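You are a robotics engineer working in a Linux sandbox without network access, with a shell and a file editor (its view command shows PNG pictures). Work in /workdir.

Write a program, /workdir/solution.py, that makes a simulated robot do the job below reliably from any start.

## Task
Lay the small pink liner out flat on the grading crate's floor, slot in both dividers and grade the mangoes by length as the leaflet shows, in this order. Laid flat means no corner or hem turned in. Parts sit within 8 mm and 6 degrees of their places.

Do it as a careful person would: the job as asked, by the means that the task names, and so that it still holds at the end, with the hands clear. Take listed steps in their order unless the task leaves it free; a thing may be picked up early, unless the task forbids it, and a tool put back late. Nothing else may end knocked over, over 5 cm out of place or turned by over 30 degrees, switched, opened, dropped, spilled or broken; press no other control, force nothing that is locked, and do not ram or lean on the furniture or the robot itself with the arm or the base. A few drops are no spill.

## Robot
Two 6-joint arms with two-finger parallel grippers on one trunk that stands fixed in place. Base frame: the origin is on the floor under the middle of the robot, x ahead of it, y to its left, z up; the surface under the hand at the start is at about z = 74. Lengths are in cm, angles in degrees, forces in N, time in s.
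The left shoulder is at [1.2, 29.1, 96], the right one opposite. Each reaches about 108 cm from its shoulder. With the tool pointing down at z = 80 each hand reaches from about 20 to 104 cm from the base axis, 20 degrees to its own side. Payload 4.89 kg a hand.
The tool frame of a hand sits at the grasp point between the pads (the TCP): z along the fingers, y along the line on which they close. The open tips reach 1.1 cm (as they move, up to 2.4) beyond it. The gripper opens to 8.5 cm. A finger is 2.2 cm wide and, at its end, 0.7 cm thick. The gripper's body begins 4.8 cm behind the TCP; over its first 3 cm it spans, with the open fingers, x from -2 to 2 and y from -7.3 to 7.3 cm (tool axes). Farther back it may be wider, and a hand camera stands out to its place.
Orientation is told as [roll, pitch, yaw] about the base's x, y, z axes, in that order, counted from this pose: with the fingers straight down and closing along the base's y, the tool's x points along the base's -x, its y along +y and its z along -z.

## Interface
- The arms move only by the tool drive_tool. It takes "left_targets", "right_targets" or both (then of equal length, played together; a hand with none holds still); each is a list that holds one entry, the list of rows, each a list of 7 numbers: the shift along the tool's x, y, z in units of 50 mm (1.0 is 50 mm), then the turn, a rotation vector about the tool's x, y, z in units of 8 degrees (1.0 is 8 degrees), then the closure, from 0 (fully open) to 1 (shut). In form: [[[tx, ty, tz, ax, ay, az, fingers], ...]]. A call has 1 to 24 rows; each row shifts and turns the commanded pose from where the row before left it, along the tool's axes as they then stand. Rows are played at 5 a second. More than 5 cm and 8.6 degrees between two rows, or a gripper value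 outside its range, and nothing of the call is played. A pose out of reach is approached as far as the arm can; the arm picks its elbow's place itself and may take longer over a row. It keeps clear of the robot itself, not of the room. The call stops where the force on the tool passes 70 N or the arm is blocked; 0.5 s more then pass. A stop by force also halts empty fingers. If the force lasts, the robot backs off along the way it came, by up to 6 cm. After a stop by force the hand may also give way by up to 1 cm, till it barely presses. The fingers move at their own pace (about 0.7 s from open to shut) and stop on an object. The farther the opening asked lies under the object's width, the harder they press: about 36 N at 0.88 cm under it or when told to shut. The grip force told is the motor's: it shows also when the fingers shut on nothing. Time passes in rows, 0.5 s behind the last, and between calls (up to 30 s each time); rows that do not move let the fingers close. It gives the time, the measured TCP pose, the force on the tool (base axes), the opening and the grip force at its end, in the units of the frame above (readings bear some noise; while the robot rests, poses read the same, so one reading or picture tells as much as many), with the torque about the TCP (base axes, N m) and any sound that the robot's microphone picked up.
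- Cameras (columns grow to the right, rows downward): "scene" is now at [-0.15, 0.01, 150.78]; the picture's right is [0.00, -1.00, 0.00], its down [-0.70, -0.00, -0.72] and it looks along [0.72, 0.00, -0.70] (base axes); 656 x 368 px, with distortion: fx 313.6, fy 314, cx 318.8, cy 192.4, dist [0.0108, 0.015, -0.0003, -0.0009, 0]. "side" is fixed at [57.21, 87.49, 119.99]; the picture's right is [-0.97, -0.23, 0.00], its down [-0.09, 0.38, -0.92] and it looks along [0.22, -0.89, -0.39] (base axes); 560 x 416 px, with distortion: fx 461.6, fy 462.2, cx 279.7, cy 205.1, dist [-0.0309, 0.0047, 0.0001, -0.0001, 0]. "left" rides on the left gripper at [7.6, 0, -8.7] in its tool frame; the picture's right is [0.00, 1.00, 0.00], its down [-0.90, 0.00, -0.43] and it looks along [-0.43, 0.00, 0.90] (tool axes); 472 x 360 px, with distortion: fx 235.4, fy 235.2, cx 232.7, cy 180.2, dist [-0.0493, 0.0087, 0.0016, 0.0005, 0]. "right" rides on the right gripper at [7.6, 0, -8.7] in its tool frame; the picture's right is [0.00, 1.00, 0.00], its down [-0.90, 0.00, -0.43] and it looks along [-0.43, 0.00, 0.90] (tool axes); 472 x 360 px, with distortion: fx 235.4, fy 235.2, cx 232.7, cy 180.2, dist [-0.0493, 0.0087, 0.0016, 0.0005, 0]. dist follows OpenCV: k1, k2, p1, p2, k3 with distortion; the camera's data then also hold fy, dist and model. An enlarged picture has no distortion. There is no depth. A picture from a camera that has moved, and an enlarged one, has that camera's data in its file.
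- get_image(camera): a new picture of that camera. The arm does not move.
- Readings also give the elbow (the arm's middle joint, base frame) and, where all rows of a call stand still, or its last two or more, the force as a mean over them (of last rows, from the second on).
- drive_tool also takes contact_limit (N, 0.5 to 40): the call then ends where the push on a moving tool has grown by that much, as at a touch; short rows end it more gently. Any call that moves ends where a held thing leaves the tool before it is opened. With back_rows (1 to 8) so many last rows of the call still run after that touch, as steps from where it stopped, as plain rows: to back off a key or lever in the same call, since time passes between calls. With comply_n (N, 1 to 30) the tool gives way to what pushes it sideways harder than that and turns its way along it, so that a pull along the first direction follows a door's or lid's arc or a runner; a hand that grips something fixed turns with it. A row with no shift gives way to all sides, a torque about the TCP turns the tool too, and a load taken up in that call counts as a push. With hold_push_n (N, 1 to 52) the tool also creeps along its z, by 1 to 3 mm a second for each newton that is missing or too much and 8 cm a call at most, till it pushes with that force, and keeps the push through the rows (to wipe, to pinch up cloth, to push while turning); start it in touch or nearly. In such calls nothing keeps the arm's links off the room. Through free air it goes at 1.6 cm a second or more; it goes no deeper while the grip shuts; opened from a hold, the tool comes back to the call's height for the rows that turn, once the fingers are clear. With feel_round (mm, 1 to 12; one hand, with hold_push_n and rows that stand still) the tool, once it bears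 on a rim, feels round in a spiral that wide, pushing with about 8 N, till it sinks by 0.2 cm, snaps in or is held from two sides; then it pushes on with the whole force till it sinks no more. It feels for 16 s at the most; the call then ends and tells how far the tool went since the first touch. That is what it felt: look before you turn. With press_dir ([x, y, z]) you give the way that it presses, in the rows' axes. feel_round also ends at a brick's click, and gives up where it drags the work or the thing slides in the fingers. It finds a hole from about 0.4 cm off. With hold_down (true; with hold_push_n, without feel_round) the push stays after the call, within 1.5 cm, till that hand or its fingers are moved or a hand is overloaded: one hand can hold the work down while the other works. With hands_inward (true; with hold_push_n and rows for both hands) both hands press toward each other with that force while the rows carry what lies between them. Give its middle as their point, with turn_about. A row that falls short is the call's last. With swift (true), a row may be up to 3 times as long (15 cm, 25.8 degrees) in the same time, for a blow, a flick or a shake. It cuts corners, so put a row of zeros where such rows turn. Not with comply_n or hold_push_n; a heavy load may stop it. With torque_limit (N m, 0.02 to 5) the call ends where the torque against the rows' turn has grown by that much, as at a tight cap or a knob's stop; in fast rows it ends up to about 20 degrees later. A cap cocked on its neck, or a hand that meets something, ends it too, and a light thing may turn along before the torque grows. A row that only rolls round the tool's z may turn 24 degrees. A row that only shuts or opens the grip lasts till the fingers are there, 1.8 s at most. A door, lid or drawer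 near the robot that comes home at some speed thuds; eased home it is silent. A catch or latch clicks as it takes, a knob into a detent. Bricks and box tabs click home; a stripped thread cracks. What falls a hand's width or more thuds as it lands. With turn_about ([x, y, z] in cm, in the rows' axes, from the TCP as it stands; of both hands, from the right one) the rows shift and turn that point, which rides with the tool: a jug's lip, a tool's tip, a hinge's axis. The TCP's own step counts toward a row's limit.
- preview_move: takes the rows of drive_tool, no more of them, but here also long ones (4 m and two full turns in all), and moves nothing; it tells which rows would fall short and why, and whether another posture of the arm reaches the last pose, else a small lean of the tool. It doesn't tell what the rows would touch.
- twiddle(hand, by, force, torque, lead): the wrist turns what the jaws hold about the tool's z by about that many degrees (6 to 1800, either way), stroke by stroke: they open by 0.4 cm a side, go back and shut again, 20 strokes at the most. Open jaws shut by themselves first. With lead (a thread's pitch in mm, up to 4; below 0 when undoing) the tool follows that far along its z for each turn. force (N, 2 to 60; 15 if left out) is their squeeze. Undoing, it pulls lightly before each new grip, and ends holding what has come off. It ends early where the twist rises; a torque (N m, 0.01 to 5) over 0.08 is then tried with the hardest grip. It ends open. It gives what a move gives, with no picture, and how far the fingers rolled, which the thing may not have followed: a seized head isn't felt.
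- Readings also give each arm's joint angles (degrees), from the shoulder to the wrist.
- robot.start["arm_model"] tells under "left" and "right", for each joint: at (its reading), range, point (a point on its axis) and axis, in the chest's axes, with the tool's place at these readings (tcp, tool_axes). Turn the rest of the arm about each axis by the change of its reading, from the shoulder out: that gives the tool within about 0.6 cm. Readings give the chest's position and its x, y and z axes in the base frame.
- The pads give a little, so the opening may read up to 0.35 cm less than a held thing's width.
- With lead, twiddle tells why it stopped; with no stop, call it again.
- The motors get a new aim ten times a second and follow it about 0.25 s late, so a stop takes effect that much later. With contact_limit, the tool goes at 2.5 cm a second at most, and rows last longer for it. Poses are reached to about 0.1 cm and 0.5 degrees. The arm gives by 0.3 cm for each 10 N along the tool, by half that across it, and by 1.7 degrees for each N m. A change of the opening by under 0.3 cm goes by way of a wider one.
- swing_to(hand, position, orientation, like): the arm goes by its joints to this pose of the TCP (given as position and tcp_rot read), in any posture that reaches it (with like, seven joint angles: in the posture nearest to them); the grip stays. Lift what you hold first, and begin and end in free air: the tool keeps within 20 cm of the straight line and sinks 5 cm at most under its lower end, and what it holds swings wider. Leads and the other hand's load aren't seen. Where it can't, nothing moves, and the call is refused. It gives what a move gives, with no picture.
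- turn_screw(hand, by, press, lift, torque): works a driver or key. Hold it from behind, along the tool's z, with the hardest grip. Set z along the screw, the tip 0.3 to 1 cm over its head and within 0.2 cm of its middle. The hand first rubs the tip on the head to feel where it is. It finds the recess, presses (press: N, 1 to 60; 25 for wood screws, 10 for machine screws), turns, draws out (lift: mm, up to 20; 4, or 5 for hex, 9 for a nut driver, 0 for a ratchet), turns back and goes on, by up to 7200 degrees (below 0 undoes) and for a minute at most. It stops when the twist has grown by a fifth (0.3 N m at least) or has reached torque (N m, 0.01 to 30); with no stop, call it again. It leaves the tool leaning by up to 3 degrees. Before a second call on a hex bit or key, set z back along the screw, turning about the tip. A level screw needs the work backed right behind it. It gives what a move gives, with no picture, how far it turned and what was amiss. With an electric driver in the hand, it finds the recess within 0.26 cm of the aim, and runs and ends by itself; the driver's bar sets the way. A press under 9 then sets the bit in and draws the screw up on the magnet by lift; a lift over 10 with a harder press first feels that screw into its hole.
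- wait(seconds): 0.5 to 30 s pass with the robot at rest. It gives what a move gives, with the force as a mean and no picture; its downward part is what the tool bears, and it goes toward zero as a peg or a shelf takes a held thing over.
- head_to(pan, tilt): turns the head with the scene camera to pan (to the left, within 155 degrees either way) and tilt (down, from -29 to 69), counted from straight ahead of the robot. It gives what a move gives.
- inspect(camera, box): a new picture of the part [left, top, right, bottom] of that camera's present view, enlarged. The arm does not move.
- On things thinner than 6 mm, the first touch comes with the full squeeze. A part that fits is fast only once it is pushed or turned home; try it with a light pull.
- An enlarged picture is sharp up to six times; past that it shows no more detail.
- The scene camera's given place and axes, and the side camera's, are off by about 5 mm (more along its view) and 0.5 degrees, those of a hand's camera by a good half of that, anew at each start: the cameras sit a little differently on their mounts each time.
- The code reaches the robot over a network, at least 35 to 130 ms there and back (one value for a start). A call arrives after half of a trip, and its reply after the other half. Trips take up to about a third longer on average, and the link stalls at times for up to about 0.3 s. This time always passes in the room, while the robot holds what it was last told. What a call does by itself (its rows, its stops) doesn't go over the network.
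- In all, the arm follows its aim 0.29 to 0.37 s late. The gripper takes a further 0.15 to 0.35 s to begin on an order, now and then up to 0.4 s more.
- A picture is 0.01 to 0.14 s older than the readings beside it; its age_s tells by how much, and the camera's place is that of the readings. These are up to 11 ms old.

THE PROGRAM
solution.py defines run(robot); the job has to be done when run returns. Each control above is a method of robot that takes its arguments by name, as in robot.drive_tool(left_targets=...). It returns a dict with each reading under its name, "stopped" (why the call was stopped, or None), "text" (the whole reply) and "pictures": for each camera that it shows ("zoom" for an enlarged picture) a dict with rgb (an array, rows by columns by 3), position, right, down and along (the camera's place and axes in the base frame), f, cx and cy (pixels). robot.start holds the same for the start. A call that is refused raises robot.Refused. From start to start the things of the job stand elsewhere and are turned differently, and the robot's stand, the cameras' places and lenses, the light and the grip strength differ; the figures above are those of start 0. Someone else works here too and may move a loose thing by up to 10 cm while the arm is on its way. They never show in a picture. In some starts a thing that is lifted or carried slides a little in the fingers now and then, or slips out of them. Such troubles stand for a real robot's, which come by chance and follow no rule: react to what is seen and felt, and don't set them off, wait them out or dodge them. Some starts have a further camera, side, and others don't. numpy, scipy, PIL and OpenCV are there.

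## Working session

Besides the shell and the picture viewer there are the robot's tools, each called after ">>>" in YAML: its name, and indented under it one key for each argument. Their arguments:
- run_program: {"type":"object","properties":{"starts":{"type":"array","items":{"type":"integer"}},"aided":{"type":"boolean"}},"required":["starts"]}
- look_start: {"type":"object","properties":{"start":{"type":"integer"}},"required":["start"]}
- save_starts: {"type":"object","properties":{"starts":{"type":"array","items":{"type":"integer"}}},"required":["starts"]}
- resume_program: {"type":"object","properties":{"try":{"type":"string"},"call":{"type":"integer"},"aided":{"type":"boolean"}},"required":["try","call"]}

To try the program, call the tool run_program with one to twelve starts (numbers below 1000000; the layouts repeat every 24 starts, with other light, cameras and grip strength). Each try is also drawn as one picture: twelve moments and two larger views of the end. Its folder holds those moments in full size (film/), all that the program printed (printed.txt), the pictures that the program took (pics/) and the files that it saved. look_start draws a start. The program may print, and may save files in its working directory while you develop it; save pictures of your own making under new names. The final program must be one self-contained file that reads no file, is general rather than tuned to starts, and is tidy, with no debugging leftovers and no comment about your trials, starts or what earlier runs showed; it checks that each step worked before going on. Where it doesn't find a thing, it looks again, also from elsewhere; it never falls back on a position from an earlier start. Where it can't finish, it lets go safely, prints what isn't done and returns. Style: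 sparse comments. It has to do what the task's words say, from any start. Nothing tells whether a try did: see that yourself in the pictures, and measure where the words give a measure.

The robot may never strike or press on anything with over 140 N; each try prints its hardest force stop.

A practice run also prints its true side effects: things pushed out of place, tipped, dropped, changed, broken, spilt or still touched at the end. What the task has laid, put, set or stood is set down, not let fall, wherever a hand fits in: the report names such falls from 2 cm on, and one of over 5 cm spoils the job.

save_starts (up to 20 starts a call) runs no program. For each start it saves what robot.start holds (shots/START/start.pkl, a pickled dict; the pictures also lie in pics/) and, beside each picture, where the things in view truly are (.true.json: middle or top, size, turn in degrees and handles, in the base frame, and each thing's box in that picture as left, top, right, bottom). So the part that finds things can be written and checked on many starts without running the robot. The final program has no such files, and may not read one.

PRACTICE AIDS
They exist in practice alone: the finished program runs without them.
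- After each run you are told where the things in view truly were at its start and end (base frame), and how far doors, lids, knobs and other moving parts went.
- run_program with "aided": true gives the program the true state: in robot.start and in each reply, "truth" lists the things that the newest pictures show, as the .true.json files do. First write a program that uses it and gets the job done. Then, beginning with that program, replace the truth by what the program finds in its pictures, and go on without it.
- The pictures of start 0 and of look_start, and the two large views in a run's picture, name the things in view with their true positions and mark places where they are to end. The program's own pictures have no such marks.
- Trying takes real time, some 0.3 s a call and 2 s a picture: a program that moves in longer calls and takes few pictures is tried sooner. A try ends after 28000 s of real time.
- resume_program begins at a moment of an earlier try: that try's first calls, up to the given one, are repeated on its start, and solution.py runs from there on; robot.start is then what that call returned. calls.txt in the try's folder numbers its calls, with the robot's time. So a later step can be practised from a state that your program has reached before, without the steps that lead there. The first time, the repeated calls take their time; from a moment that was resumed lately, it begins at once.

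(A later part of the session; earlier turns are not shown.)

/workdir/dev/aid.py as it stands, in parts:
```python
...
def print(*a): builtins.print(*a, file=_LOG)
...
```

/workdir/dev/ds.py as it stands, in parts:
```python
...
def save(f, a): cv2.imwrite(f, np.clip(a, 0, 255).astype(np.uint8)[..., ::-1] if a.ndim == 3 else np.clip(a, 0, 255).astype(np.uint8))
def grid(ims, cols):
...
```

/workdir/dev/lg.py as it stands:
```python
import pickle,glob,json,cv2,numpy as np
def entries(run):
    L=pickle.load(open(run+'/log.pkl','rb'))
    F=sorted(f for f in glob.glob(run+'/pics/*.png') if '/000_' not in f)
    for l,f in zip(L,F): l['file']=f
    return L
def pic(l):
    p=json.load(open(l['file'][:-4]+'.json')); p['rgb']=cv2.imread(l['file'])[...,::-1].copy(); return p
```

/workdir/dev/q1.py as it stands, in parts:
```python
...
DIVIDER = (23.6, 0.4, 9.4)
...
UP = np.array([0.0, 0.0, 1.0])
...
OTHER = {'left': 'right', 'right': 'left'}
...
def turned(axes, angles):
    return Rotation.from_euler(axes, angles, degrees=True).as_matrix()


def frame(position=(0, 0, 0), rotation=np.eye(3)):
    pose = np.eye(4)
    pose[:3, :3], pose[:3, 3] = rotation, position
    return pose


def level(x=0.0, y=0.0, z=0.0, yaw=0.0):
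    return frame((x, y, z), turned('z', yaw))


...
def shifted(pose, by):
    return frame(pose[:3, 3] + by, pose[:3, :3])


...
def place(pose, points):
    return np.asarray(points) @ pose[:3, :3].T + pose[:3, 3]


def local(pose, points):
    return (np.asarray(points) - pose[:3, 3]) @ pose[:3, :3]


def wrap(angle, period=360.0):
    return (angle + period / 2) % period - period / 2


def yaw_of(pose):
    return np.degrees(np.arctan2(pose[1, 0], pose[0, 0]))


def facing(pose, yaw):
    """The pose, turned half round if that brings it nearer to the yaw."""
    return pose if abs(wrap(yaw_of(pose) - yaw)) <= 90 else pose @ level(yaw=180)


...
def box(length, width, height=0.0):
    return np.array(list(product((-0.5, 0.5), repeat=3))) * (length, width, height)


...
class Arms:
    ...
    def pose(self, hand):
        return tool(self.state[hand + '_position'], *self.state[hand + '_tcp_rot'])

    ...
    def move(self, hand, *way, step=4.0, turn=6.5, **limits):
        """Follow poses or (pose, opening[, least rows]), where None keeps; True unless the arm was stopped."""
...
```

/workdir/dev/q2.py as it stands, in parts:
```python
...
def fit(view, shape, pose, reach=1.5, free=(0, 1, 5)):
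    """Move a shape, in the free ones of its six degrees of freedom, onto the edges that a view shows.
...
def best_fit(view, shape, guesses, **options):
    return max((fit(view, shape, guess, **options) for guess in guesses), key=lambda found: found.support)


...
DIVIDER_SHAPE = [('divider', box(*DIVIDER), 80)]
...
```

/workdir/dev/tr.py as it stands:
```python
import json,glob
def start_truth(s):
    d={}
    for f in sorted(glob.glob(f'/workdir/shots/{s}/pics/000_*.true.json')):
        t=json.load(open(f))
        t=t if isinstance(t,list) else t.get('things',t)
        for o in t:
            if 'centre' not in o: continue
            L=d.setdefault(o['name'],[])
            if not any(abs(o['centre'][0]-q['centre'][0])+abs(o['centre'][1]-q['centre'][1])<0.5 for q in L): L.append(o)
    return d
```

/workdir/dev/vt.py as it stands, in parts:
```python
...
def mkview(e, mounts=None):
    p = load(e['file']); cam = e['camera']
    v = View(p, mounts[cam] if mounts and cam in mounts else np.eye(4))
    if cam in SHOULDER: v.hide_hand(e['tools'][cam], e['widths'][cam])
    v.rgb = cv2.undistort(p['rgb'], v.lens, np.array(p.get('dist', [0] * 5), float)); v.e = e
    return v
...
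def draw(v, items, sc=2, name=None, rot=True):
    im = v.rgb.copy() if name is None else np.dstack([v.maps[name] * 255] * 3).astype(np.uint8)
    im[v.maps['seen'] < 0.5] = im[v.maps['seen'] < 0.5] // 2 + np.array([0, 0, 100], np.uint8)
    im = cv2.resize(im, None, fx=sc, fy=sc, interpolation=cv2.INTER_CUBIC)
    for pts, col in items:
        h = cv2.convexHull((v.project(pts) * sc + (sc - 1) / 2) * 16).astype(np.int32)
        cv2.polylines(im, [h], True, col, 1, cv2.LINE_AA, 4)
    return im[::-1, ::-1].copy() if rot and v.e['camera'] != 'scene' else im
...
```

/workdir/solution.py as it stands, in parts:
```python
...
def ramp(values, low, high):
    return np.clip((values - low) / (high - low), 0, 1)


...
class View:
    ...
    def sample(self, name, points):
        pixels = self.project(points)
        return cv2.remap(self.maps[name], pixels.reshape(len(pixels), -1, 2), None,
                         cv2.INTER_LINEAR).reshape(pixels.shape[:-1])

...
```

```bash
cd /workdir; cat dev/ds.py; cat dev/t_dv.py | head -30; grep see_grasp runs/0[23]*/log.txt runs/046*/log.txt | grep -E 'err\[-0\.[5-9]' | cut -c1-150; ls runs | wc -l; ls -d runs/*/log.pkl | sed 's/_start.*//' | sort | uniq -c
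```

```text
import sys, json, glob, pickle, numpy as np, cv2
sys.path.insert(0, '/workdir/dev')
from tr import start_truth
from lg import entries
def load(f):
    f = f[:-4] if f.endswith('.png') else f
    p = json.load(open(f + '.json')); p['rgb'] = cv2.imread(f + '.png')[..., ::-1].copy(); return p
def save(f, a): cv2.imwrite(f, np.clip(a, 0, 255).astype(np.uint8)[..., ::-1] if a.ndim == 3 else np.clip(a, 0, 255).astype(np.uint8))
def grid(ims, cols):
    h = max(i.shape[0] for i in ims); w = max(i.shape[1] for i in ims)
    W = np.zeros((h * ((len(ims) + cols - 1) // cols), w * cols, 3), np.uint8)
    for k, i in enumerate(ims):
        i = np.clip(i, 0, 255).astype(np.uint8)
        if i.ndim == 2: i = np.dstack([i] * 3)
        W[k // cols * h:k // cols * h + i.shape[0], k % cols * w:k % cols * w + i.shape[1]] = i
    return W
import sys; sys.path.insert(0,'dev')
from vt import *
np.set_printoptions(linewidth=200,suppress=True,precision=1)
ims=[]
for s in (21,17,13,6):
    E=entries('runs/031_start%d'%s); k=[i for i,e in enumerate(E) if e['tag']=='find_spare_dividers'][0]; e=E[k-1]; v=mkview(e)
    print(s,k,e['tag'],[p[:2,3] for p in patches(v,('divider',),IN_HOLDER,22,6,3)],[t['centre'] for t in e['truth'] if t['name']=='crate divider'])
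    ims.append(np.hstack([draw(v,[],2)[160:460,250:950],draw(v,[],2,'divider')[160:460,250:950]]))
save('dev/m.png',np.vstack(ims))
runs/031_start1/log.txt:  194 c86 p21 see_grasp (77.98 -9.01 92.1 179.9) err[-0.82 -0.01 0.14 -0.1] cra t0 change [ 0.96 -0.03 -0.17] sup 0.53 seen 1.
runs/031_start5/log.txt:  203 c91 p24 see_grasp (83.15 0.86 92.1 -179.8) err[-0.65 0.06 -0.05 0.2] cra t0 change [ 0.87  0.02 -0.15] sup 0.59 seen 1.0
runs/034_start123/log.txt:  154 c67 p18 see_grasp (78.10 -15.81 92.3 -179.5) err[-0.81 0.00 0.05 -0.5] cra t0 change [ 0.91 -0.01 -0.31] sup 0.56 seen
runs/034_start123/log.txt:  226 c98 p23 see_grasp (78.22 -4.12 92.2 -179.7) err[-0.58 -0.02 0.02 0.3] cra t0 change [ 0.9   0.01 -0.08] sup 0.58 seen 
runs/034_start135/log.txt:  210 c98 p21 see_grasp (78.13 0.78 91.6 179.7) err[-0.87 -0.02 0.04 -0.3] cra t0 change [ 1.   -0.01  0.1 ] sup 0.54 seen 1
runs/034_start138/log.txt:  183 c82 p19 see_grasp (78.08 0.87 91.8 -0.0) err[-0.72 -0.03 -0.03 -0.0] cra t0 change [0.9  0.   0.13] sup 0.59 seen 1.00
runs/034_start139/log.txt:  210 c97 p21 see_grasp (78.05 -9.17 92.0 -179.7) err[-0.85 -0.07 0.01 0.3] cra t0 change [ 0.88 -0.04 -0.07] sup 0.57 seen 
runs/034_start140/log.txt:  208 c96 p21 see_grasp (77.96 0.81 92.0 0.5) err[-0.94 -0.09 0.06 0.5] cra t0 change [ 1.   -0.04  0.12] sup 0.56 seen 1.00
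runs/046_start202/log.txt:  163 c73 p18 see_grasp (78.13 -10.90 92.4 179.5) err[-0.87 -0.00 0.11 -0.5] cra t0 change [ 0.81 -0.01 -0.35] sup 0.54 seen
runs/046_start204/log.txt:  205 c98 p21 see_grasp (78.28 -4.18 92.2 -179.9) err[-0.72 0.03 0.19 -0.9] cra t0 change [ 0.74 -0.02 -0.11] sup 0.54 seen 
runs/046_start207/log.txt:  210 c100 p21 see_grasp (78.14 1.00 92.1 179.8) err[-0.96 0.00 0.16 -0.2] cra t0 change [ 0.78  0.01 -0.03] sup 0.56 seen 1
158
      4 runs/016
      4 runs/017
      1 runs/018
     10 runs/023
      1 runs/030
     12 runs/031
     12 runs/034
     12 runs/046
```

```bash
cd /workdir; cat > dev/t_grasp.py <<'E'
import sys; sys.path.insert(0,'dev')
from vt import *
np.set_printoptions(linewidth=200,suppress=True,precision=2)
ims=[]
for s in sys.argv[1:]:
    r,k=s.split(':'); e=entries('runs/'+r)[int(k)]; v=mkview(e,e['mounts'])
    H=e['tools'][OTHER[e['camera']]]
    t=min([t for t in e['truth'] if t['name']=='crate divider'],key=lambda t:np.linalg.norm(t['centre']-H[:3,3]))
    T=level(*t['centre'],t['yaw']); f=best_fit(v,DIVIDER_SHAPE,[T@level(x,0,z) for x,z in product((0,-3,3),(0,-2))],reach=2.0,free=(0,2,4))
    print(s,e['tag'],local(T,f.pose[:3,3]),f.support)
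    it=[(place(T,box(*DIVIDER)),(0,255,0)),(place(f.pose,box(*DIVIDER)),(0,0,255))]
    ims+= [draw(v,[],1.5),draw(v,it,1.5,'divider')]
save('dev/m.png',grid(ims,2))
E
python3 dev/t_grasp.py 046_start204:21 046_start207:21 046_start204:18
```

```text
046_start204:21 look_sideways [-1.02 -0.    0.26] 0.5430202541509711
046_start207:21 look_sideways [-0.97  0.    0.16] 0.5534606729424436
046_start204:18 look_sideways [-0.1   0.    0.15] 0.6235037219752351
```

View /workdir/dev/m.png

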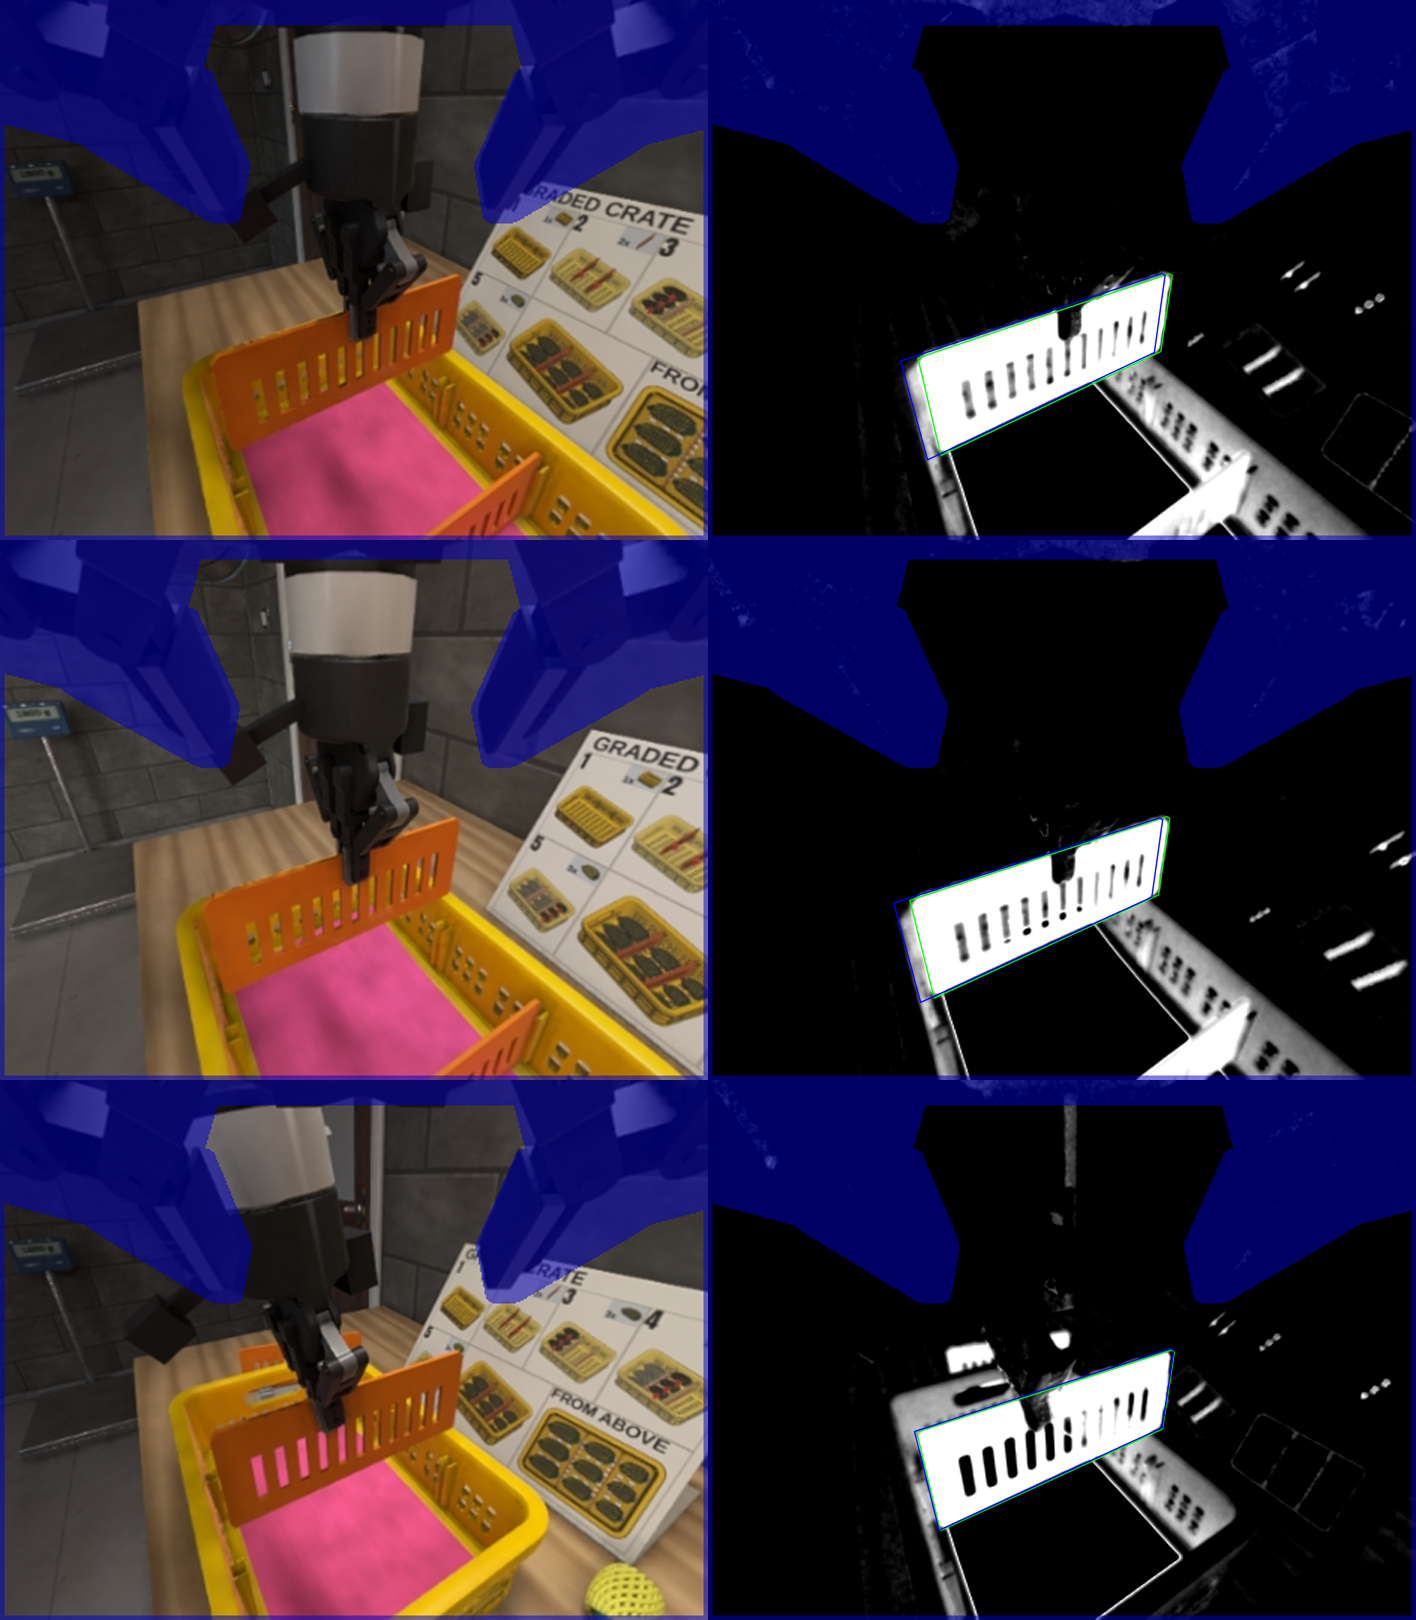

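```bash
cd /workdir; cat > dev/t_grasp2.py <<'E'
import sys; sys.path.insert(0,'dev')
from vt import *
np.set_printoptions(linewidth=200,suppress=True,precision=2)
V=[]
for r in sorted(glob.glob('runs/03[14]_*')+glob.glob('runs/046_*')):
    for e in entries(r):
        if e['tag']!='look_sideways': continue
        v=mkview(e,e['mounts']); H=e['tools'][OTHER[e['camera']]]
        ts=[t for t in e['truth'] if t['name']=='crate divider']
        if not ts: continue
        t=min(ts,key=lambda t:np.linalg.norm(t['centre']-H[:3,3])); T=level(*t['centre'],t['yaw'])
        rgb=cv2.GaussianBlur(v.rgb.astype(np.float32),(0,0),0.6); light=rgb.max(-1)+6; v.c=np.moveaxis(rgb,-1,0)/light
        V.append((r,v,T))
print(len(V))
vals=[]
for r,v,T in V:
    v.maps['x']=(v.c[0]-v.c[1]).astype(np.float32)
    p=v.sample('x',place(T,[[(x,0,z) for x in np.linspace(-11,11,23)] for z in (-4,-3.6,3.4,4)])); vals.append(np.percentile(p,(15,50,90)))
vals=np.array(vals); print(vals.min(0),np.median(vals,0),vals.max(0))
for lo,hi in ((0.22,0.45),(0.3,0.5),(0.3,0.6),(0.35,0.55),(0.4,0.55),(0.25,0.65)):
    E=[]
    for r,v,T in V:
        R,g,b=v.c; v.maps['divider']=(ramp(R-g,lo,hi)*ramp(g-b,-0.05,0.15)).astype(np.float32)
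        f=best_fit(v,DIVIDER_SHAPE,[T@level(x+.2,0,z) for x,z in product((0,-3,3),(0,-2))],reach=2.0,free=(0,2,4))
        d=f.pose[:3,3]-T[:3,3]; l=local(T,f.pose[:3,3]); E.append((l[0]*np.sign(T[0,0]+T[1,0]*.5),l[2],np.degrees(f.pose[2,0]),f.support))
    E=np.array(E); print(lo,hi,'mean',E.mean(0),'sd',E.std(0),'min',E.min(0),'max',E.max(0),(abs(E[:,0])>0.35).sum())
E
python3 dev/t_grasp2.py
cat > dev/x3.py <<'E'


def run(robot):
    a = Arms(robot); a.asked['left'] = 0
    def rep(tag):
        r = robot.get_image(camera='right')
        print(tag, a.state['left_position'], a.state['left_force'], a.state['left_ft_torque'], [(t['name'][:9], t.get('centre', t.get('top')), t.get('yaw'), t.get('tilt')) for t in r['truth'] if 'crate' in t['name']])
    rep('start')
    for k in range(5):
        a.move('left', (shifted(a.pose('left'), (1 + (k > 2) * 2) * UP), None, 3), (None, None, 3))
        rep(k)
E
cat dev/q1.py dev/x3.py > solution.py
```

```text
80
[0.48 0.49 0.51] [0.53 0.55 0.57] [0.57 0.6  0.64]
0.22 0.45 mean [-0.14  0.02 -0.59  0.63] sd [0.26 0.11 0.76 0.05] min [-1.01 -0.28 -3.39  0.54] max [0.29 0.28 1.23 0.75] 9
0.3 0.5 mean [-0.07 -0.07 -0.75  0.68] sd [0.11 0.09 0.7  0.05] min [-0.5  -0.26 -3.46  0.57] max [0.12 0.16 1.38 0.78] 1
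0.3 0.6 mean [-0.07 -0.09 -0.86  0.56] sd [0.12 0.09 0.72 0.06] min [-0.46 -0.27 -3.46  0.43] max [0.14 0.12 1.89 0.69] 3
0.35 0.55 mean [-0.05 -0.13 -0.81  0.62] sd [0.11 0.08 0.75 0.06] min [-0.46 -0.31 -3.36  0.49] max [0.15 0.12 2.16 0.73] 1
0.4 0.55 mean [-0.01 -0.19 -0.79  0.58] sd [0.12 0.09 0.78 0.07] min [-0.55 -0.38 -3.34  0.41] max [0.21 0.13 2.39 0.71] 2
0.25 0.65 mean [-0.07 -0.04 -0.83  0.47] sd [0.12 0.11 0.74 0.06] min [-0.41 -0.32 -3.54  0.35] max [0.18 0.35 1.07 0.58] 1
```

>>> resume_program:
  try: "046_start204"
  call: 100
  aided: true

```text
start 204: the program ran to its end; ended at 220 s after 11 calls; force stops 0; side effects: grade divider0 is still touched; picture: runs/047_start204/film.png
truly, at the start (base frame, cm): small pink liner middle [80.0, 35.5, 74.1], its own corners [[63.9, 24.5, 74.0], [96.8, 25.7, 74.0], [96.1, 46.5, 74.0], [63.1, 45.4, 74.0]], 100% lying open; grading crate's floor top [79.0, -8.0, 74.8], turned -90.0 degrees; crate divider middle [88.7, 21.0, 79.1], turned -12.0 degrees; crate divider middle [88.0, 17.5, 79.1], turned -12.0 degrees; long netted mango middle [70.7, -33.4, 76.5], turned 6.0 degrees; long netted mango middle [93.3, -44.1, 76.5], turned 177.0 degrees; long netted mango middle [80.7, -53.8, 76.5], turned -19.0 degrees; medium netted mango middle [84.3, -35.1, 76.3], turned -178.0 degrees; medium netted mango middle [68.2, -44.1, 76.3], turned 2.0 degrees; medium netted mango middle [98.0, -53.1, 76.3], turned 12.0 degrees; short netted mango middle [97.0, -33.3, 76.1], turned 1.0 degrees; short netted mango middle [80.4, -43.9, 76.1], turned 174.0 degrees; short netted mango middle [68.1, -57.4, 76.1], turned -180.0 degrees; grading crate middle [79.0, -8.0, 79.5], turned -90.0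 degrees
truly, at the end (base frame, cm): small pink liner middle [79.2, -7.8, 74.9], its own corners [[69.0, 8.8, 74.8], [68.5, -24.2, 74.8], [89.5, -24.5, 74.8], [89.8, 8.5, 74.8]], 100% lying open; grading crate's floor top [79.2, -7.8, 74.8], turned -91.0 degrees; crate divider middle [79.8, -4.2, 92.4], turned 1.0 degrees; crate divider middle [79.1, -15.7, 79.5], turned -1.0 degrees; long netted mango middle [70.7, -33.4, 76.5], turned 6.0 degrees; long netted mango middle [93.3, -44.1, 76.5], turned 177.0 degrees; long netted mango middle [80.7, -53.8, 76.5], turned -19.0 degrees; medium netted mango middle [84.3, -35.1, 76.3], turned -178.0 degrees; medium netted mango middle [68.2, -44.1, 76.3], turned 2.0 degrees; medium netted mango middle [98.0, -53.1, 76.3], turned 12.0 degrees; short netted mango middle [97.0, -33.3, 76.1], turned 1.0 degrees; short netted mango middle [80.4, -43.9, 76.1], turned 174.0 degrees; short netted mango middle [68.1, -57.4, 76.1], turned -180.0 degrees; grading crate middle [79.2, -7.8, 79.5], turned -91.0 degrees; divider holder middle [88.3, 19.1, 75.1], turned -11.0 degrees; grading leaflet middle [112.6, -10.7, 87.3], turned -90.0 degrees
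start [79.87, -4.03, 87.54] [-1.3, 0.1, -4.5] [-0.01, -0.3, 0.0] [('grading c', [79.3, -7.8, 74.8], -90.0, None), ('crate div', [79.8, -4.0, 83.2], 1.0, 0), ('crate div', [79.2, -15.7, 79.6], 0.0, 0), ('grading c', [79.3, -7.8, 79.5], -90.0, 0)]
0 [79.77, -3.99, 88.66] [0.0, 0.2, -5.1] [0.02, -0.06, -0.03] [('grading c', [79.2, -7.6, 75.7], -90.0, None), ('crate div', [79.7, -4.0, 84.3], 1.0, 0), ('crate div', [79.2, -15.7, 80.0], 0.0, 3), ('grading c', [79.2, -7.8, 80.4], -90.0, 3)]
1 [79.78, -3.95, 89.8] [0.3, 0.8, -6.9] [0.27, -0.01, 0.01] [('grading c', [79.2, -7.4, 76.7], -90.0, None), ('crate div', [79.7, -3.9, 85.5], 1.0, 1), ('crate div', [79.2, -15.6, 80.9], 0.0, 4), ('grading c', [79.2, -7.7, 81.4], -90.0, 4)]
2 [79.83, -4.09, 90.94] [2.5, -0.1, 0.6] [-0.01, 0.03, 0.0] [('grading c', [79.3, -7.8, 74.8], -91.0, None), ('crate div', [79.8, -4.1, 86.6], 1.0, 0), ('crate div', [79.1, -15.7, 79.5], -1.0, 0), ('grading c', [79.3, -7.8, 79.5], -91.0, 0)]
3 [79.73, -4.08, 93.81] [-0.2, -0.1, -0.3] [0.01, 0.02, 0.02] [('grading c', [79.2, -7.8, 74.8], -91.0, None), ('crate div', [79.7, -4.1, 89.5], 1.0, 1), ('crate div', [79.1, -15.7, 79.5], -1.0, 0), ('grading c', [79.2, -7.8, 79.5], -91.0, 0)]
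4 [79.84, -4.17, 96.71] [0.3, 0.5, -0.7] [0.01, -0.01, -0.02] [('grading c', [79.2, -7.8, 74.8], -91.0, None), ('crate div', [79.8, -4.2, 92.4], 1.0, 1), ('crate div', [79.1, -15.7, 79.5], -1.0, 0), ('grading c', [79.2, -7.8, 79.5], -91.0, 0)]
```

```bash
cd /workdir; cat > dev/t_grasp3.py <<'E'
exec(open('dev/t_grasp2.py').read().split("vals=[]")[0])
x,z=np.meshgrid(np.arange(-13,13,0.02),np.arange(5.5,-5.5,-0.02)); A=[]
for r,v,T in V:
    R,g,b=v.c; v.maps['divider']=(ramp(R-g,.3,.5)*ramp(g-b,-0.05,0.15)).astype(np.float32)
    f=fit(v,DIVIDER_SHAPE,T,1.0,free=(0,2,4)); P=facing(f.pose,0 if abs(wrap(yaw_of(T),180))<45 else 90)
    A.append(v.sample('divider',place(P,np.stack([x,0*x,z],-1))))
M=np.mean(A,0); save('dev/m.png',M*255)
row=M[(z[:,0]>-1)&(z[:,0]<1)].mean(0); from scipy.signal import find_peaks,peak_widths
p,_=find_peaks(-row,prominence=0.15); print(x[0,p],peak_widths(-row,p)[0]*0.02)
col=M[:,p].mean(1); q,_=find_peaks(-col,prominence=0.15); w=peak_widths(-col,q); print(5.5-w[2]*.02,5.5-w[3]*.02)
E
python3 dev/t_grasp3.py; grep -n -B6 -A8 'left the tool' runs/046_start208/log.txt | cut -c1-230; for s in 206 209; do grep -E 'CARRY' runs/046_start$s/log.txt | cut -c1-150; done
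```

```text
80
[-8.86 -7.08 -5.28 -3.5  -1.68  0.1   1.88  3.68  5.46  7.24  9.04] [0.77 0.76 0.74 0.72 0.7  0.65 0.55 0.53 0.56 0.71 0.69]
[1.48] [-2.59]
104-  568 c228 p47 touch set_down left 0.10 F [-0.7, 0.6, 0.3]
105-  573   fit look_into_bay sup 0.71 seen 0.26 shift 0.19 turn 0.1
106-  573 c232 p48 see_mangoes med<0.10 -7.65 1.0> e[-0.1 -0.0 -0 t17] med<-0.09 7.63 -3.9> e[-0.1 0.1 -2 t14]
107-  573 CARRY medium (78.39 -11.76 77.1 176.8) -> (78.30 -11.83 77.1 -179.3) right -0.54 [  0. -24. 180.] call 232
108-  583   fit take_mango sup 0.40 seen 1.00 shift 0.16 turn 1.6
109-  587 c236 p49 touch take_mango left 0.22 F [0.6, -0.5, -0.1]
110:  590   ! right call 237 grip 'stopped in row 2 (right hand): the held thing left the tool; the commanded pose is now the measured one'  [78.38, -11.32, 78.39] [0.0, 0.6, 0.0]
111-  592 c238 p49 grip_softly (True, 'w 4.51 of 4.61', 10.9)
112-  594 c240 p49 touch set_down left 0.20 F [-1.3, 0.1, -0.9]
113-  605   fit look_into_bay sup 0.73 seen 0.26 shift 0.16 turn 0.0
114-  605 c245 p50 see_mangoes med<0.11 -7.65 1.1> e[-0.1 -0.0 -0 t17] med<-0.03 6.92 -0.7> e[-0.1 -0.2 -1 t6]
115-  605 CARRY medium (78.32 -11.05 77.1 -180.0) -> (78.30 -11.83 77.1 -179.3) right -0.54 [  0. -24. 180.] call 245
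116-  615   fit take_mango sup 0.39 seen 1.00 shift 0.11 turn -0.6
117-  619 c249 p51 touch take_mango left 0.07 F [-0.4, 0.4, 0.6]
118-  622 c250 p51 grip_softly (True, 'w 4.77 of 4.61', 5.0)
  279 CARRY long (85.42 -47.96 76.5 2.5) -> (91.57 7.97 77.3 -89.6) right -0.56 [ 6. 24.  0.] call 125
  326 CARRY long (98.94 -39.09 76.5 -179.1) -> (79.74 7.89 77.3 -89.6) right -0.94 [ -6.   0. 180.] call 142
  368 CARRY long (79.59 8.14 77.3 -90.1) -> (76.37 7.87 77.3 -89.6) left -0.56 [  6.  20. 180.] call 157
  411 CARRY long (72.69 -28.78 76.5 5.8) -> (89.06 -47.03 76.5 -54.2) right -1.30 [-48.  -8.  -0.] call 175
  450 CARRY long (89.16 -46.98 76.5 -54.3) -> (83.97 7.92 77.3 -89.6) right -0.59 [12.  4. -0.] call 190
  484 CARRY long (83.68 7.84 77.3 -89.8) -> (85.63 -47.82 76.5 150.2) right -2.44 [-12.  -4. 180.] call 204
  527 CARRY long (75.65 7.27 77.3 -88.5) -> (76.37 7.87 77.3 -89.6) left -1.02 [  6.  24. 180.] call 219
  571 CARRY long (85.46 -47.78 76.5 152.6) -> (83.97 7.92 77.3 -89.6) right -0.55 [-12.  -4. 180.] call 235
  622 CARRY medium (72.15 -36.62 76.3 1.6) -> (76.45 -4.98 77.1 -89.6) right -0.44 [  0. -16.  -0.] call 252
  664 CARRY medium (105.42 -48.96 76.3 27.7) -> (89.06 -47.03 76.3 -32.3) right -0.97 [-24.  -4.   0.] call 267
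  705 CARRY medium (89.30 -47.09 76.3 -31.5) -> (91.65 -4.88 77.1 -89.6) right -0.56 [ 0. 24. -0.] call 282
  750 CARRY medium (87.06 -28.50 76.3 -169.9) -> (89.06 -47.03 76.3 -169.9) right -0.76 [ -6.  16. 180.] call 298
  788 CARRY medium (88.79 -47.14 76.3 -169.5) -> (84.05 -4.93 77.1 -89.6) right -0.29 [  0.  -4. 180.] call 314
  839 CARRY short (86.21 -38.75 76.1 -177.7) -> (91.72 -15.78 76.9 -89.6) right -0.44 [  0. -16. 180.] call 330
  882 CARRY short (72.52 -45.30 76.1 166.6) -> (76.52 -15.88 76.9 -89.6) right -0.45 [  0.  20. 180.] call 346
  920 CARRY short (106.77 -28.21 76.1 -0.4) -> (92.93 -33.77 76.1 -0.4) right -0.68 [-30.   0.  -0.] call 361
  959 CARRY short (92.61 -33.61 76.1 1.1) -> (84.12 -15.83 76.9 -89.6) right -0.28 [ 0.  0. -0.] call 377
  990 CARRY short (84.33 -15.87 76.9 -93.9) -> (84.12 -15.83 76.9 -89.6) right -0.30 [  0.   0. 180.] call 390
  287 CARRY long (98.12 -38.45 76.5 -177.2) -> (91.62 7.96 77.3 -89.9) right -0.54 [ -6. -24. 180.] call 130
  326 CARRY long (91.22 8.30 77.3 -89.4) -> (91.62 7.96 77.3 -89.9) left -0.54 [ 0. 24. -0.] call 144
  369 CARRY long (85.98 -47.18 76.5 -7.5) -> (79.80 7.94 77.3 -89.9) right -0.95 [ 0.  4. -0.] call 160
  405 CARRY long (79.69 8.01 77.3 -89.8) -> (76.42 7.94 77.3 -89.9) left -0.65 [  0. -16.  -0.] call 174
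  446 CARRY long (75.64 -28.44 76.5 3.1) -> (89.73 -44.45 76.5 3.1) right -1.11 [ 0. 20. -0.] call 191
  480 CARRY long (89.72 -44.56 76.5 3.9) -> (84.02 7.95 77.3 -89.9) right -0.68 [12.  4. -0.] call 206
  523 CARRY medium (72.02 -39.71 76.3 -1.0) -> (76.44 -4.91 77.1 -89.9) right -0.44 [  0. -16.  -0.] call 221
  564 CARRY medium (107.40 -49.24 76.3 25.4) -> (89.39 -48.83 76.3 -34.6) right -0.97 [-36.   0.  -0.] call 236
  604 CARRY medium (89.28 -48.83 76.3 -33.7) -> (91.64 -4.89 77.1 -89.9) right -0.56 [ 0. 24. -0.] call 251
  649 CARRY medium (89.57 -28.04 76.3 -171.9) -> (91.98 -42.79 76.3 -171.9) right -0.85 [ -6.  20. 180.] call 268
  687 CARRY medium (92.24 -42.62 76.3 -171.3) -> (84.04 -4.90 77.1 -89.9) right -0.29 [  0.  -4. 180.] call 284
  732 CARRY short (71.33 -48.52 76.1 171.3) -> (91.66 -15.79 76.9 -89.9) right -0.44 [  0. -16. 180.] call 299
  765 CARRY short (91.64 -15.33 76.9 -89.3) -> (91.66 -15.79 76.9 -89.9) right -0.50 [  0. -16. 180.] call 312
  807 CARRY short (84.71 -37.38 76.1 -171.1) -> (76.46 -15.81 76.9 -89.9) right -0.46 [  0.  20. 180.] call 327
  844 CARRY short (76.68 -15.68 76.9 -93.9) -> (76.46 -15.81 76.9 -89.9) right -0.47 [  0.  20. 180.] call 341
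  872 CARRY short (76.76 -15.82 76.9 -93.6) -> (76.46 -15.81 76.9 -89.9) right -0.47 [  0.  20. 180.] call 353
  906 CARRY short (110.08 -28.04 76.1 17.9) -> (93.72 -33.27 76.1 17.9) right -0.74 [-42.   0.  -0.] call 367
  944 CARRY short (93.50 -33.14 76.1 17.3) -> (84.06 -15.80 76.9 -89.9) right -0.29 [ 0.  0. -0.] call 383
```

View /workdir/dev/m.png

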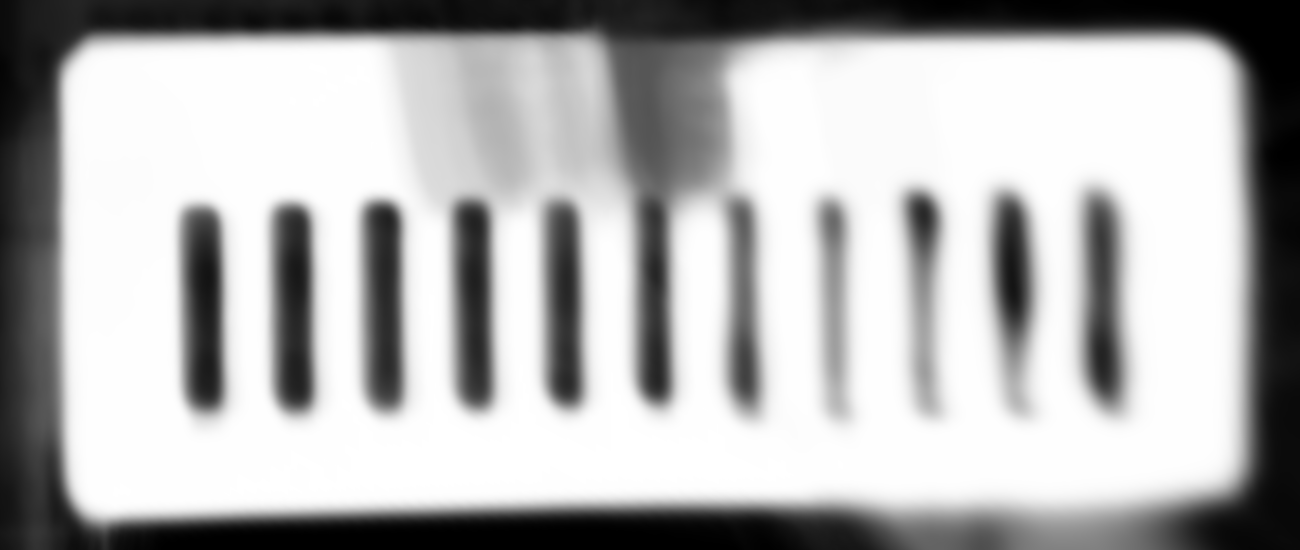

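```bash
cd /workdir; cat > dev/t_grasp4.py <<'E'
exec(open('dev/t_grasp2.py').read().split("vals=[]")[0])
for r,v,T in V:
    R,g,b=v.c; v.maps['divider']=(ramp(R-g,.32,.5)*ramp(g-b,-0.05,0.15)).astype(np.float32); v.maps['window']=1-v.maps['divider']
W=[('window',box(0.75,0.01,4.1)+(x,0,-0.55),6) for x in np.arange(-5,6)*1.79]
def ev(name,fn,off=(0.2,0,0)):
    E=[];t=time.time()
    for r,v,T in V:
        f=fn(v,[T@level(off[0],0,off[1])@frame(rotation=turned('y',off[2]))@level(x,0,z) for x,z in product((0,-3,3),(0,-2))])
        l=local(T,f.pose[:3,3]); s=np.sign(T[0,0]+T[1,0]*.5); E.append((l[0]*s,l[2],np.degrees(f.pose[2,0])*s,f.support))
    E=np.array(E); print(name,off,'mean',E.mean(0),'sd',E.std(0),'min',E.min(0),'max',E.max(0),(abs(E[:,0])>0.35).sum(),'%.2f s'%((time.time()-t)/len(V)))
o=dict(free=(0,2,4))
for off in ((0.2,0,0),(1,0.7,4),(-1.5,0.5,-6)):
    ev('outline',lambda v,G:best_fit(v,DIVIDER_SHAPE,G,reach=2.0,**o),off)
    ev('two',lambda v,G:fit(v,DIVIDER_SHAPE+W,best_fit(v,DIVIDER_SHAPE,G,reach=2.0,**o).pose,0.7,**o),off)
    ev('joint',lambda v,G:best_fit(v,DIVIDER_SHAPE+W,G,reach=2.0,**o),off)
E
python3 dev/t_grasp4.py
```

```text
80
outline (0.2, 0, 0) mean [-0.07 -0.08 -0.83  0.68] sd [0.11 0.09 0.62 0.05] min [-0.45 -0.26 -3.45  0.56] max [0.11 0.15 0.93 0.78] 2 0.04 s
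two (0.2, 0, 0) mean [-0.03 -0.08 -0.62  0.69] sd [0.07 0.08 0.58 0.05] min [-0.17 -0.24 -3.14  0.55] max [0.14 0.15 0.98 0.78] 0 0.06 s
joint (0.2, 0, 0) mean [-0.03 -0.08 -0.61  0.69] sd [0.07 0.08 0.58 0.05] min [-0.17 -0.25 -3.13  0.55] max [0.14 0.16 0.96 0.77] 0 0.13 s
outline (1, 0.7, 4) mean [-0.07 -0.08 -0.82  0.68] sd [0.11 0.09 0.62 0.05] min [-0.45 -0.26 -3.45  0.56] max [0.11 0.15 0.91 0.78] 2 0.03 s
two (1, 0.7, 4) mean [-0.03 -0.08 -0.62  0.69] sd [0.07 0.08 0.58 0.05] min [-0.17 -0.24 -3.15  0.55] max [0.14 0.15 0.98 0.78] 0 0.08 s
joint (1, 0.7, 4) mean [-0.03 -0.08 -0.61  0.69] sd [0.07 0.08 0.58 0.05] min [-0.17 -0.25 -3.13  0.55] max [0.14 0.16 0.97 0.77] 0 0.16 s
outline (-1.5, 0.5, -6) mean [-0.07 -0.08 -0.83  0.68] sd [0.11 0.09 0.62 0.05] min [-0.45 -0.26 -3.46  0.56] max [0.11 0.15 0.93 0.78] 2 0.03 s
two (-1.5, 0.5, -6) mean [-0.03 -0.08 -0.62  0.69] sd [0.07 0.08 0.58 0.05] min [-0.17 -0.24 -3.14  0.55] max [0.14 0.15 0.98 0.78] 0 0.05 s
joint (-1.5, 0.5, -6) mean [-0.23 -0.08 -0.61  0.68] sd [0.69 0.08 0.57 0.06] min [-3.57 -0.25 -3.13  0.49] max [0.14 0.16 0.97 0.78] 7 0.17 s
```

```bash
cd /workdir; sed -n '/ 368 CARRY/,/ 622 CARRY/p' runs/046_start206/log.txt | cut -c1-230; python3 dev/t_tilt.py 046 2>&1 | tail -40
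```

```text
  368 CARRY long (79.59 8.14 77.3 -90.1) -> (76.37 7.87 77.3 -89.6) left -0.56 [  6.  20. 180.] call 157
  380   ! left call 160 travel None time_s: 379.7 left_position: [82.7, 8.42, 87.73] left_tcp_rot: [19.9, 5.8, 92.2] left_force: [-0.9, 0.0, -0.4] left_ft_torque: [-0.02, -0.01, 0.0] left_gripper_ [82.7, 8.42, 87.73] [-0.9, 0.0, -
  381   fit take_mango sup 0.59 seen 1.00 shift 0.42 turn 0.3
  385 c163 p37 touch take_mango left 0.31 F [-0.7, 0.0, 0.6]
  387 c164 p37 grip_softly (True, 'w 5.35 of 5.06', 11.8)
  390 c166 p37 touch set_down left 0.31 F [-1.1, -0.1, 3.4]
  405   fit look_into_bay sup 0.94 seen 0.33 shift 0.25 turn 0.2
  405 c173 p38 see_mangoes lon<0.27 -7.49 0.9> e[-0.0 -0.1 0 t5] lon<-0.06 7.45 0.6> e[-0.2 -0.1 1 t5]
  411 c175 p39 see_mangoes lon(73 -29) e[-0.1 0.1 2 t6] med(72 -37) e[-0.1 0.1 2 t6] med(87 -28) e[0.1 -0.1 1 t6] sho(73 -45) e[-0.2 -0.0 6 t16]
  411 CARRY long (72.69 -28.78 76.5 5.8) -> (89.06 -47.03 76.5 -54.2) right -1.30 [-48.  -8.  -0.] call 175
  416   fit take_mango sup 0.49 seen 0.82 shift 0.19 turn -0.3
  421 c178 p40 touch take_mango left 0.14 F [-0.4, -0.5, -0.4]
  423 c179 p40 grip_softly (True, 'w 5.40 of 5.06', 11.6)
  436 c183 p40 touch set_down left 0.16 F [-0.1, 0.6, -1.0]
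  448 c188 p41 see_mangoes lon(89 -47) e[-0.1 0.0 1 t6] sho(73 -45) e[0.0 0.1 3 t16] sho(86 -39) e[0.1 -0.0 1 t16]
  450 c190 p42 see_mangoes lon(89 -47) e[-0.1 0.0 1 t6] sho(73 -45) e[0.0 0.0 2 t16] sho(86 -39) e[0.1 -0.0 1 t16]
  450 CARRY long (89.16 -46.98 76.5 -54.3) -> (83.97 7.92 77.3 -89.6) right -0.59 [12.  4. -0.] call 190
  459   fit take_mango sup 0.51 seen 1.00 shift 0.06 turn -2.8
  463 c194 p43 touch take_mango left 0.04 F [0.8, 0.5, 0.3]
  465 c195 p43 grip_softly (True, 'w 5.39 of 5.06', 9.2)
  479   ! right call 200 touch "stopped in row 3 (right hand): the force on the tool changed by as much as was asked; the commanded pose now   [83.88, 7.66, 78.74] [0.4, -0.4, -0.2]
  479 c200 p43 touch set_down left 0.15 F [0.4, -0.4, -0.2]
  484   fit look_into_bay sup 0.94 seen 0.33 shift 0.24 turn 0.2
  484 c204 p44 see_mangoes lon<0.59 -8.23 1.1> e[0.0 -0.1 1 t17] lon<0.07 -0.19 -0.2> e[-0.0 -0.0 0 t6] lon<-0.04 7.42 1.1> e[-0.2 -0.1 2 t5]
  484 CARRY long (83.68 7.84 77.3 -89.8) -> (85.63 -47.82 76.5 150.2) right -2.44 [-12.  -4. 180.] call 204
  495   fit take_mango sup 0.51 seen 1.00 shift 0.07 turn -0.2
  500 c208 p45 touch take_mango left 0.15 F [0.2, 0.3, -0.6]
  501 c209 p45 grip_softly (True, 'w 5.34 of 5.06', 8.8)
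  516   ! right call 214 touch "stopped in row 5 (right hand): the force on the tool changed by as much as was asked; the commanded pose now   [85.36, -47.55, 77.94] [-0.3, -0.2, -0.5]
  516 c214 p45 touch set_down left 0.18 F [-0.3, -0.2, -0.5]
  527 c219 p46 see_mangoes lon(85 -48) e[0.1 0.0 3 t6] med(72 -37) e[-0.1 -0.1 3 t6] sho(73 -45) e[0.1 0.1 3 t16] sho(86 -39) e[0.1 -0.0 2 t16]
  527 CARRY long (75.65 7.27 77.3 -88.5) -> (76.37 7.87 77.3 -89.6) left -1.02 [  6.  24. 180.] call 219
  541   fit take_mango sup 0.54 seen 1.00 shift 0.32 turn -1.2
  545 c224 p47 touch take_mango left 0.20 F [2.6, -0.2, 0.9]
  547 c225 p47 grip_softly (True, 'w 5.24 of 5.06', 5.1)
  549 c227 p47 touch set_down left 0.20 F [-0.6, -0.9, 0.4]
  561   fit look_into_bay sup 0.84 seen 0.29 shift 0.28 turn 0.3
  561 c232 p48 see_mangoes lon<-0.14 -7.68 0.6> e[-0.0 -0.1 1 t14] lon<-0.10 7.44 1.1> e[-0.3 0.0 1 t5]
  571 c235 p49 see_mangoes lon(85 -48) e[0.0 0.0 3 t6] med(72 -37) e[-0.1 -0.1 3 t6] sho(73 -45) e[0.0 0.0 3 t16] sho(86 -39) e[0.1 -0.0 2 t16]
  571 CARRY long (85.46 -47.78 76.5 152.6) -> (83.97 7.92 77.3 -89.6) right -0.55 [-12.  -4. 180.] call 235
  580   fit take_mango sup 0.49 seen 1.00 shift 0.30 turn -1.6
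  584 c239 p50 touch take_mango left 0.08 F [0.5, -0.5, 0.3]
  586 c240 p50 grip_softly (True, 'w 5.42 of 5.06', 11.1)
  600 c245 p50 touch set_down left 0.21 F [-1.3, 0.3, 1.9]
  612   fit look_into_bay sup 0.84 seen 0.29 shift 0.25 turn 0.3
  612 c250 p51 see_mangoes lon<-0.14 -7.68 1.1> e[-0.0 -0.1 1 t14] lon<-0.08 7.39 1.0> e[-0.2 -0.0 1 t5] lon<-0.10 -0.17 -1.6> e[-0.1 -0.1 1 t5]
  622 c252 p52 see_mangoes med(72 -37) e[-0.2 0.1 2 t6] med(87 -29) e[0.2 0.1 0 t6] sho(86 -39) e[-0.0 -0.1 1 t16] sho(73 -45) e[-0.1 -0.0 4 t16]
  622 CARRY medium (72.15 -36.62 76.3 1.6) -> (76.45 -4.98 77.1 -89.6) right -0.44 [  0. -16.  -0.] call 252
long
  roll -24 6>6(-0.1,-0.2,0) 6>5(0.3,-0.3,-2) 6>6(-0.0,-0.2,-1) 6>15(0.1,0.2,-2) 6>5(-0.5,-0.4,-2) 5>5(0.0,-0.1,-1) 6>5(-0.1,-0.3,0) 17>13(0.3,0.0,-1) 6>6(0.1,-0.0,-1)
  roll -20 6>5(-0.1,-0.1,0) 6>5(0.1,0.0,-2)
  roll -16 6>5(-0.1,0.1,1) 5>6(0.1,-0.0,1)
  roll -8 6>6(0.1,0.1,-1)
  roll -4 6>6(0.1,0.0,0) 6>5(0.0,-0.2,-2) 6>6(0.0,-0.1,1) 6>5(0.2,0.1,-1)
  roll 0 16>17(0.1,-0.3,0) 6>5(-0.2,-0.0,0) 6>6(0.3,-0.0,0) 6>5(-0.0,-0.2,0) 6>5(-0.1,-0.2,0)
  roll 4 6>15(0.2,-0.5,1) 6>15(0.4,-0.5,-2) 6>7(-0.2,-0.1,0) 6>5(0.0,0.1,1) 6>6(0.1,-0.3,0) 6>5(-0.1,0.0,1) 6>6(0.1,-0.1,0) 6>6(0.0,0.0,0) 6>6(-0.1,-0.3,1) 6>5(0.1,-0.0,0)
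  roll 8 6>6(-0.1,0.2,-1)
  roll 16 6>6(-0.1,-0.1,0) 6>16(0.1,-0.6,0)
  roll 20 6>17(0.5,-0.8,1) 15>14(-0.2,-0.0,0) 6>5(0.2,0.1,-1) 5>5(0.3,0.1,1) 6>5(0.2,0.2,1) 6>6(0.1,-0.2,1) 6>6(0.1,0.0,0) 6>5(-0.1,0.1,-1)
  roll 24 17>17(0.0,-0.1,0) 6>5(-0.1,-0.3,-2) 6>6(0.1,0.1,-1) 6>5(0.2,-0.3,0) 17>14(-0.1,-0.1,0) 5>5(0.3,-0.2,-2) 6>6(-0.1,-0.3,-2)
medium
  roll -24 15>17(0.2,-0.1,0) 14>6(0.1,-0.6,0) 6>5(-0.1,-0.4,0) 5>5(-0.0,-0.3,1) 6>6(0.3,-0.2,0) 13>21(-0.1,-0.3,4)
  roll -16 6>6(0.0,-0.0,-1) 6>6(0.0,-0.1,-1) 6>6(0.3,0.1,0)
  roll -4 6>6(0.4,-0.0,-2) 6>6(0.3,0.0,0) 6>6(0.1,-0.1,1) 6>6(0.1,-0.0,0)
  roll 0 6>6(-0.1,-0.2,0) 6>6(0.2,-0.1,0) 6>6(0.2,-0.0,0) 6>6(0.4,-0.3,-1) 6>6(0.0,-0.1,1) 6>6(0.3,-0.3,-1) 6>6(-0.0,-0.2,-1)
  roll 4 6>6(0.1,-0.2,0) 6>6(-0.1,-0.1,1) 6>6(0.1,-0.2,1) 6>6(-0.1,0.1,-1) 6>6(0.1,-0.3,0) 6>6(0.3,-0.1,-1)
  roll 16 6>6(0.2,0.0,0) 6>6(0.0,-0.0,2) 6>6(0.3,-0.0,-1) 6>6(0.0,0.3,-4) 6>6(0.4,-0.0,2) 6>6(0.3,0.0,-2) 6>6(-0.1,-0.1,-1) 6>15(0.3,-0.6,-2) 6>6(0.1,-0.0,1) 6>6(0.3,0.0,0)
  roll 20 6>6(-0.2,-0.2,0) 6>15(0.2,-0.4,-1) 6>6(-0.3,-0.0,0)
  roll 24 6>6(-0.1,-0.2,-1) 6>6(0.1,-0.2,1) 6>6(-0.1,-0.4,-1) 6>6(0.2,-0.2,0) 6>6(-0.0,-0.3,0) 15>17(0.2,-0.1,1) 6>14(-0.0,-0.1,-2) 6>6(0.0,-0.1,0) 6>6(-0.3,-0.3,-1) 6>13(0.2,-0.6,1)
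short
  roll -20 16>15(0.1,0.3,0)
  roll -16 16>17(0.1,-0.1,0) 16>17(-0.2,-0.0,0) 16>14(0.1,0.2,0) 16>17(-0.2,0.1,-1) 16>17(-0.2,-0.0,1) 16>14(-0.1,0.1,-2) 16>16(0.3,0.1,-1) 16>17(-0.3,0.0,0) 17>17(0.1,0.0,0) 16>17(-0.2,-0.0,-1) 16>17(-0.1,-0.1,0)
  roll 0 16>14(-0.2,0.1,0) 16>16(0.2,0.0,0) 16>17(0.2,-0.0,-1) 16>16(-0.0,0.1,-2) 16>14(-0.1,0.1,-3) 16>14(-0.2,0.2,-1) 16>14(-0.0,0.1,-2) 16>16(-0.2,0.1,-1) 16>15(0.2,0.3,-4) 15>14(0.3,-0.0,0) 16>15(0.1,0.1,-1) 16>17(-0.1,-0.1,-2) 16>16(-0.1,0.0,-1) 16>17(-0.2,-0.1,0) 16>16(-0.4,0.0,-1) 16>14(0.1,-0.1,2) 16>16(-0.0,0.1,0) 16>14(-0.1,0.0,0)
  roll 4 16>16(0.1,0.1,-1)
  roll 8 16>16(-0.0,-0.0,0)
  roll 12 16>16(-0.5,-0.1,1)
  roll 16 16>17(0.0,0.1,-1)
  roll 20 16>15(-0.0,0.2,-1) 15>14(0.1,0.1,2) 16>15(-0.1,0.2,0) 16>15(-0.2,0.0,-1) 16>14(0.0,0.2,-1) 16>17(-0.1,0.3,1) 16>17(0.2,0.1,-1) 16>14(0.2,0.2,-1) 16>14(-0.0,0.2,-1) 14>14(0.1,0.3,-1) 14>14(-0.1,0.0,2) 16>15(-0.1,0.1,-1) 16>15(0.1,0.1,-1)
```

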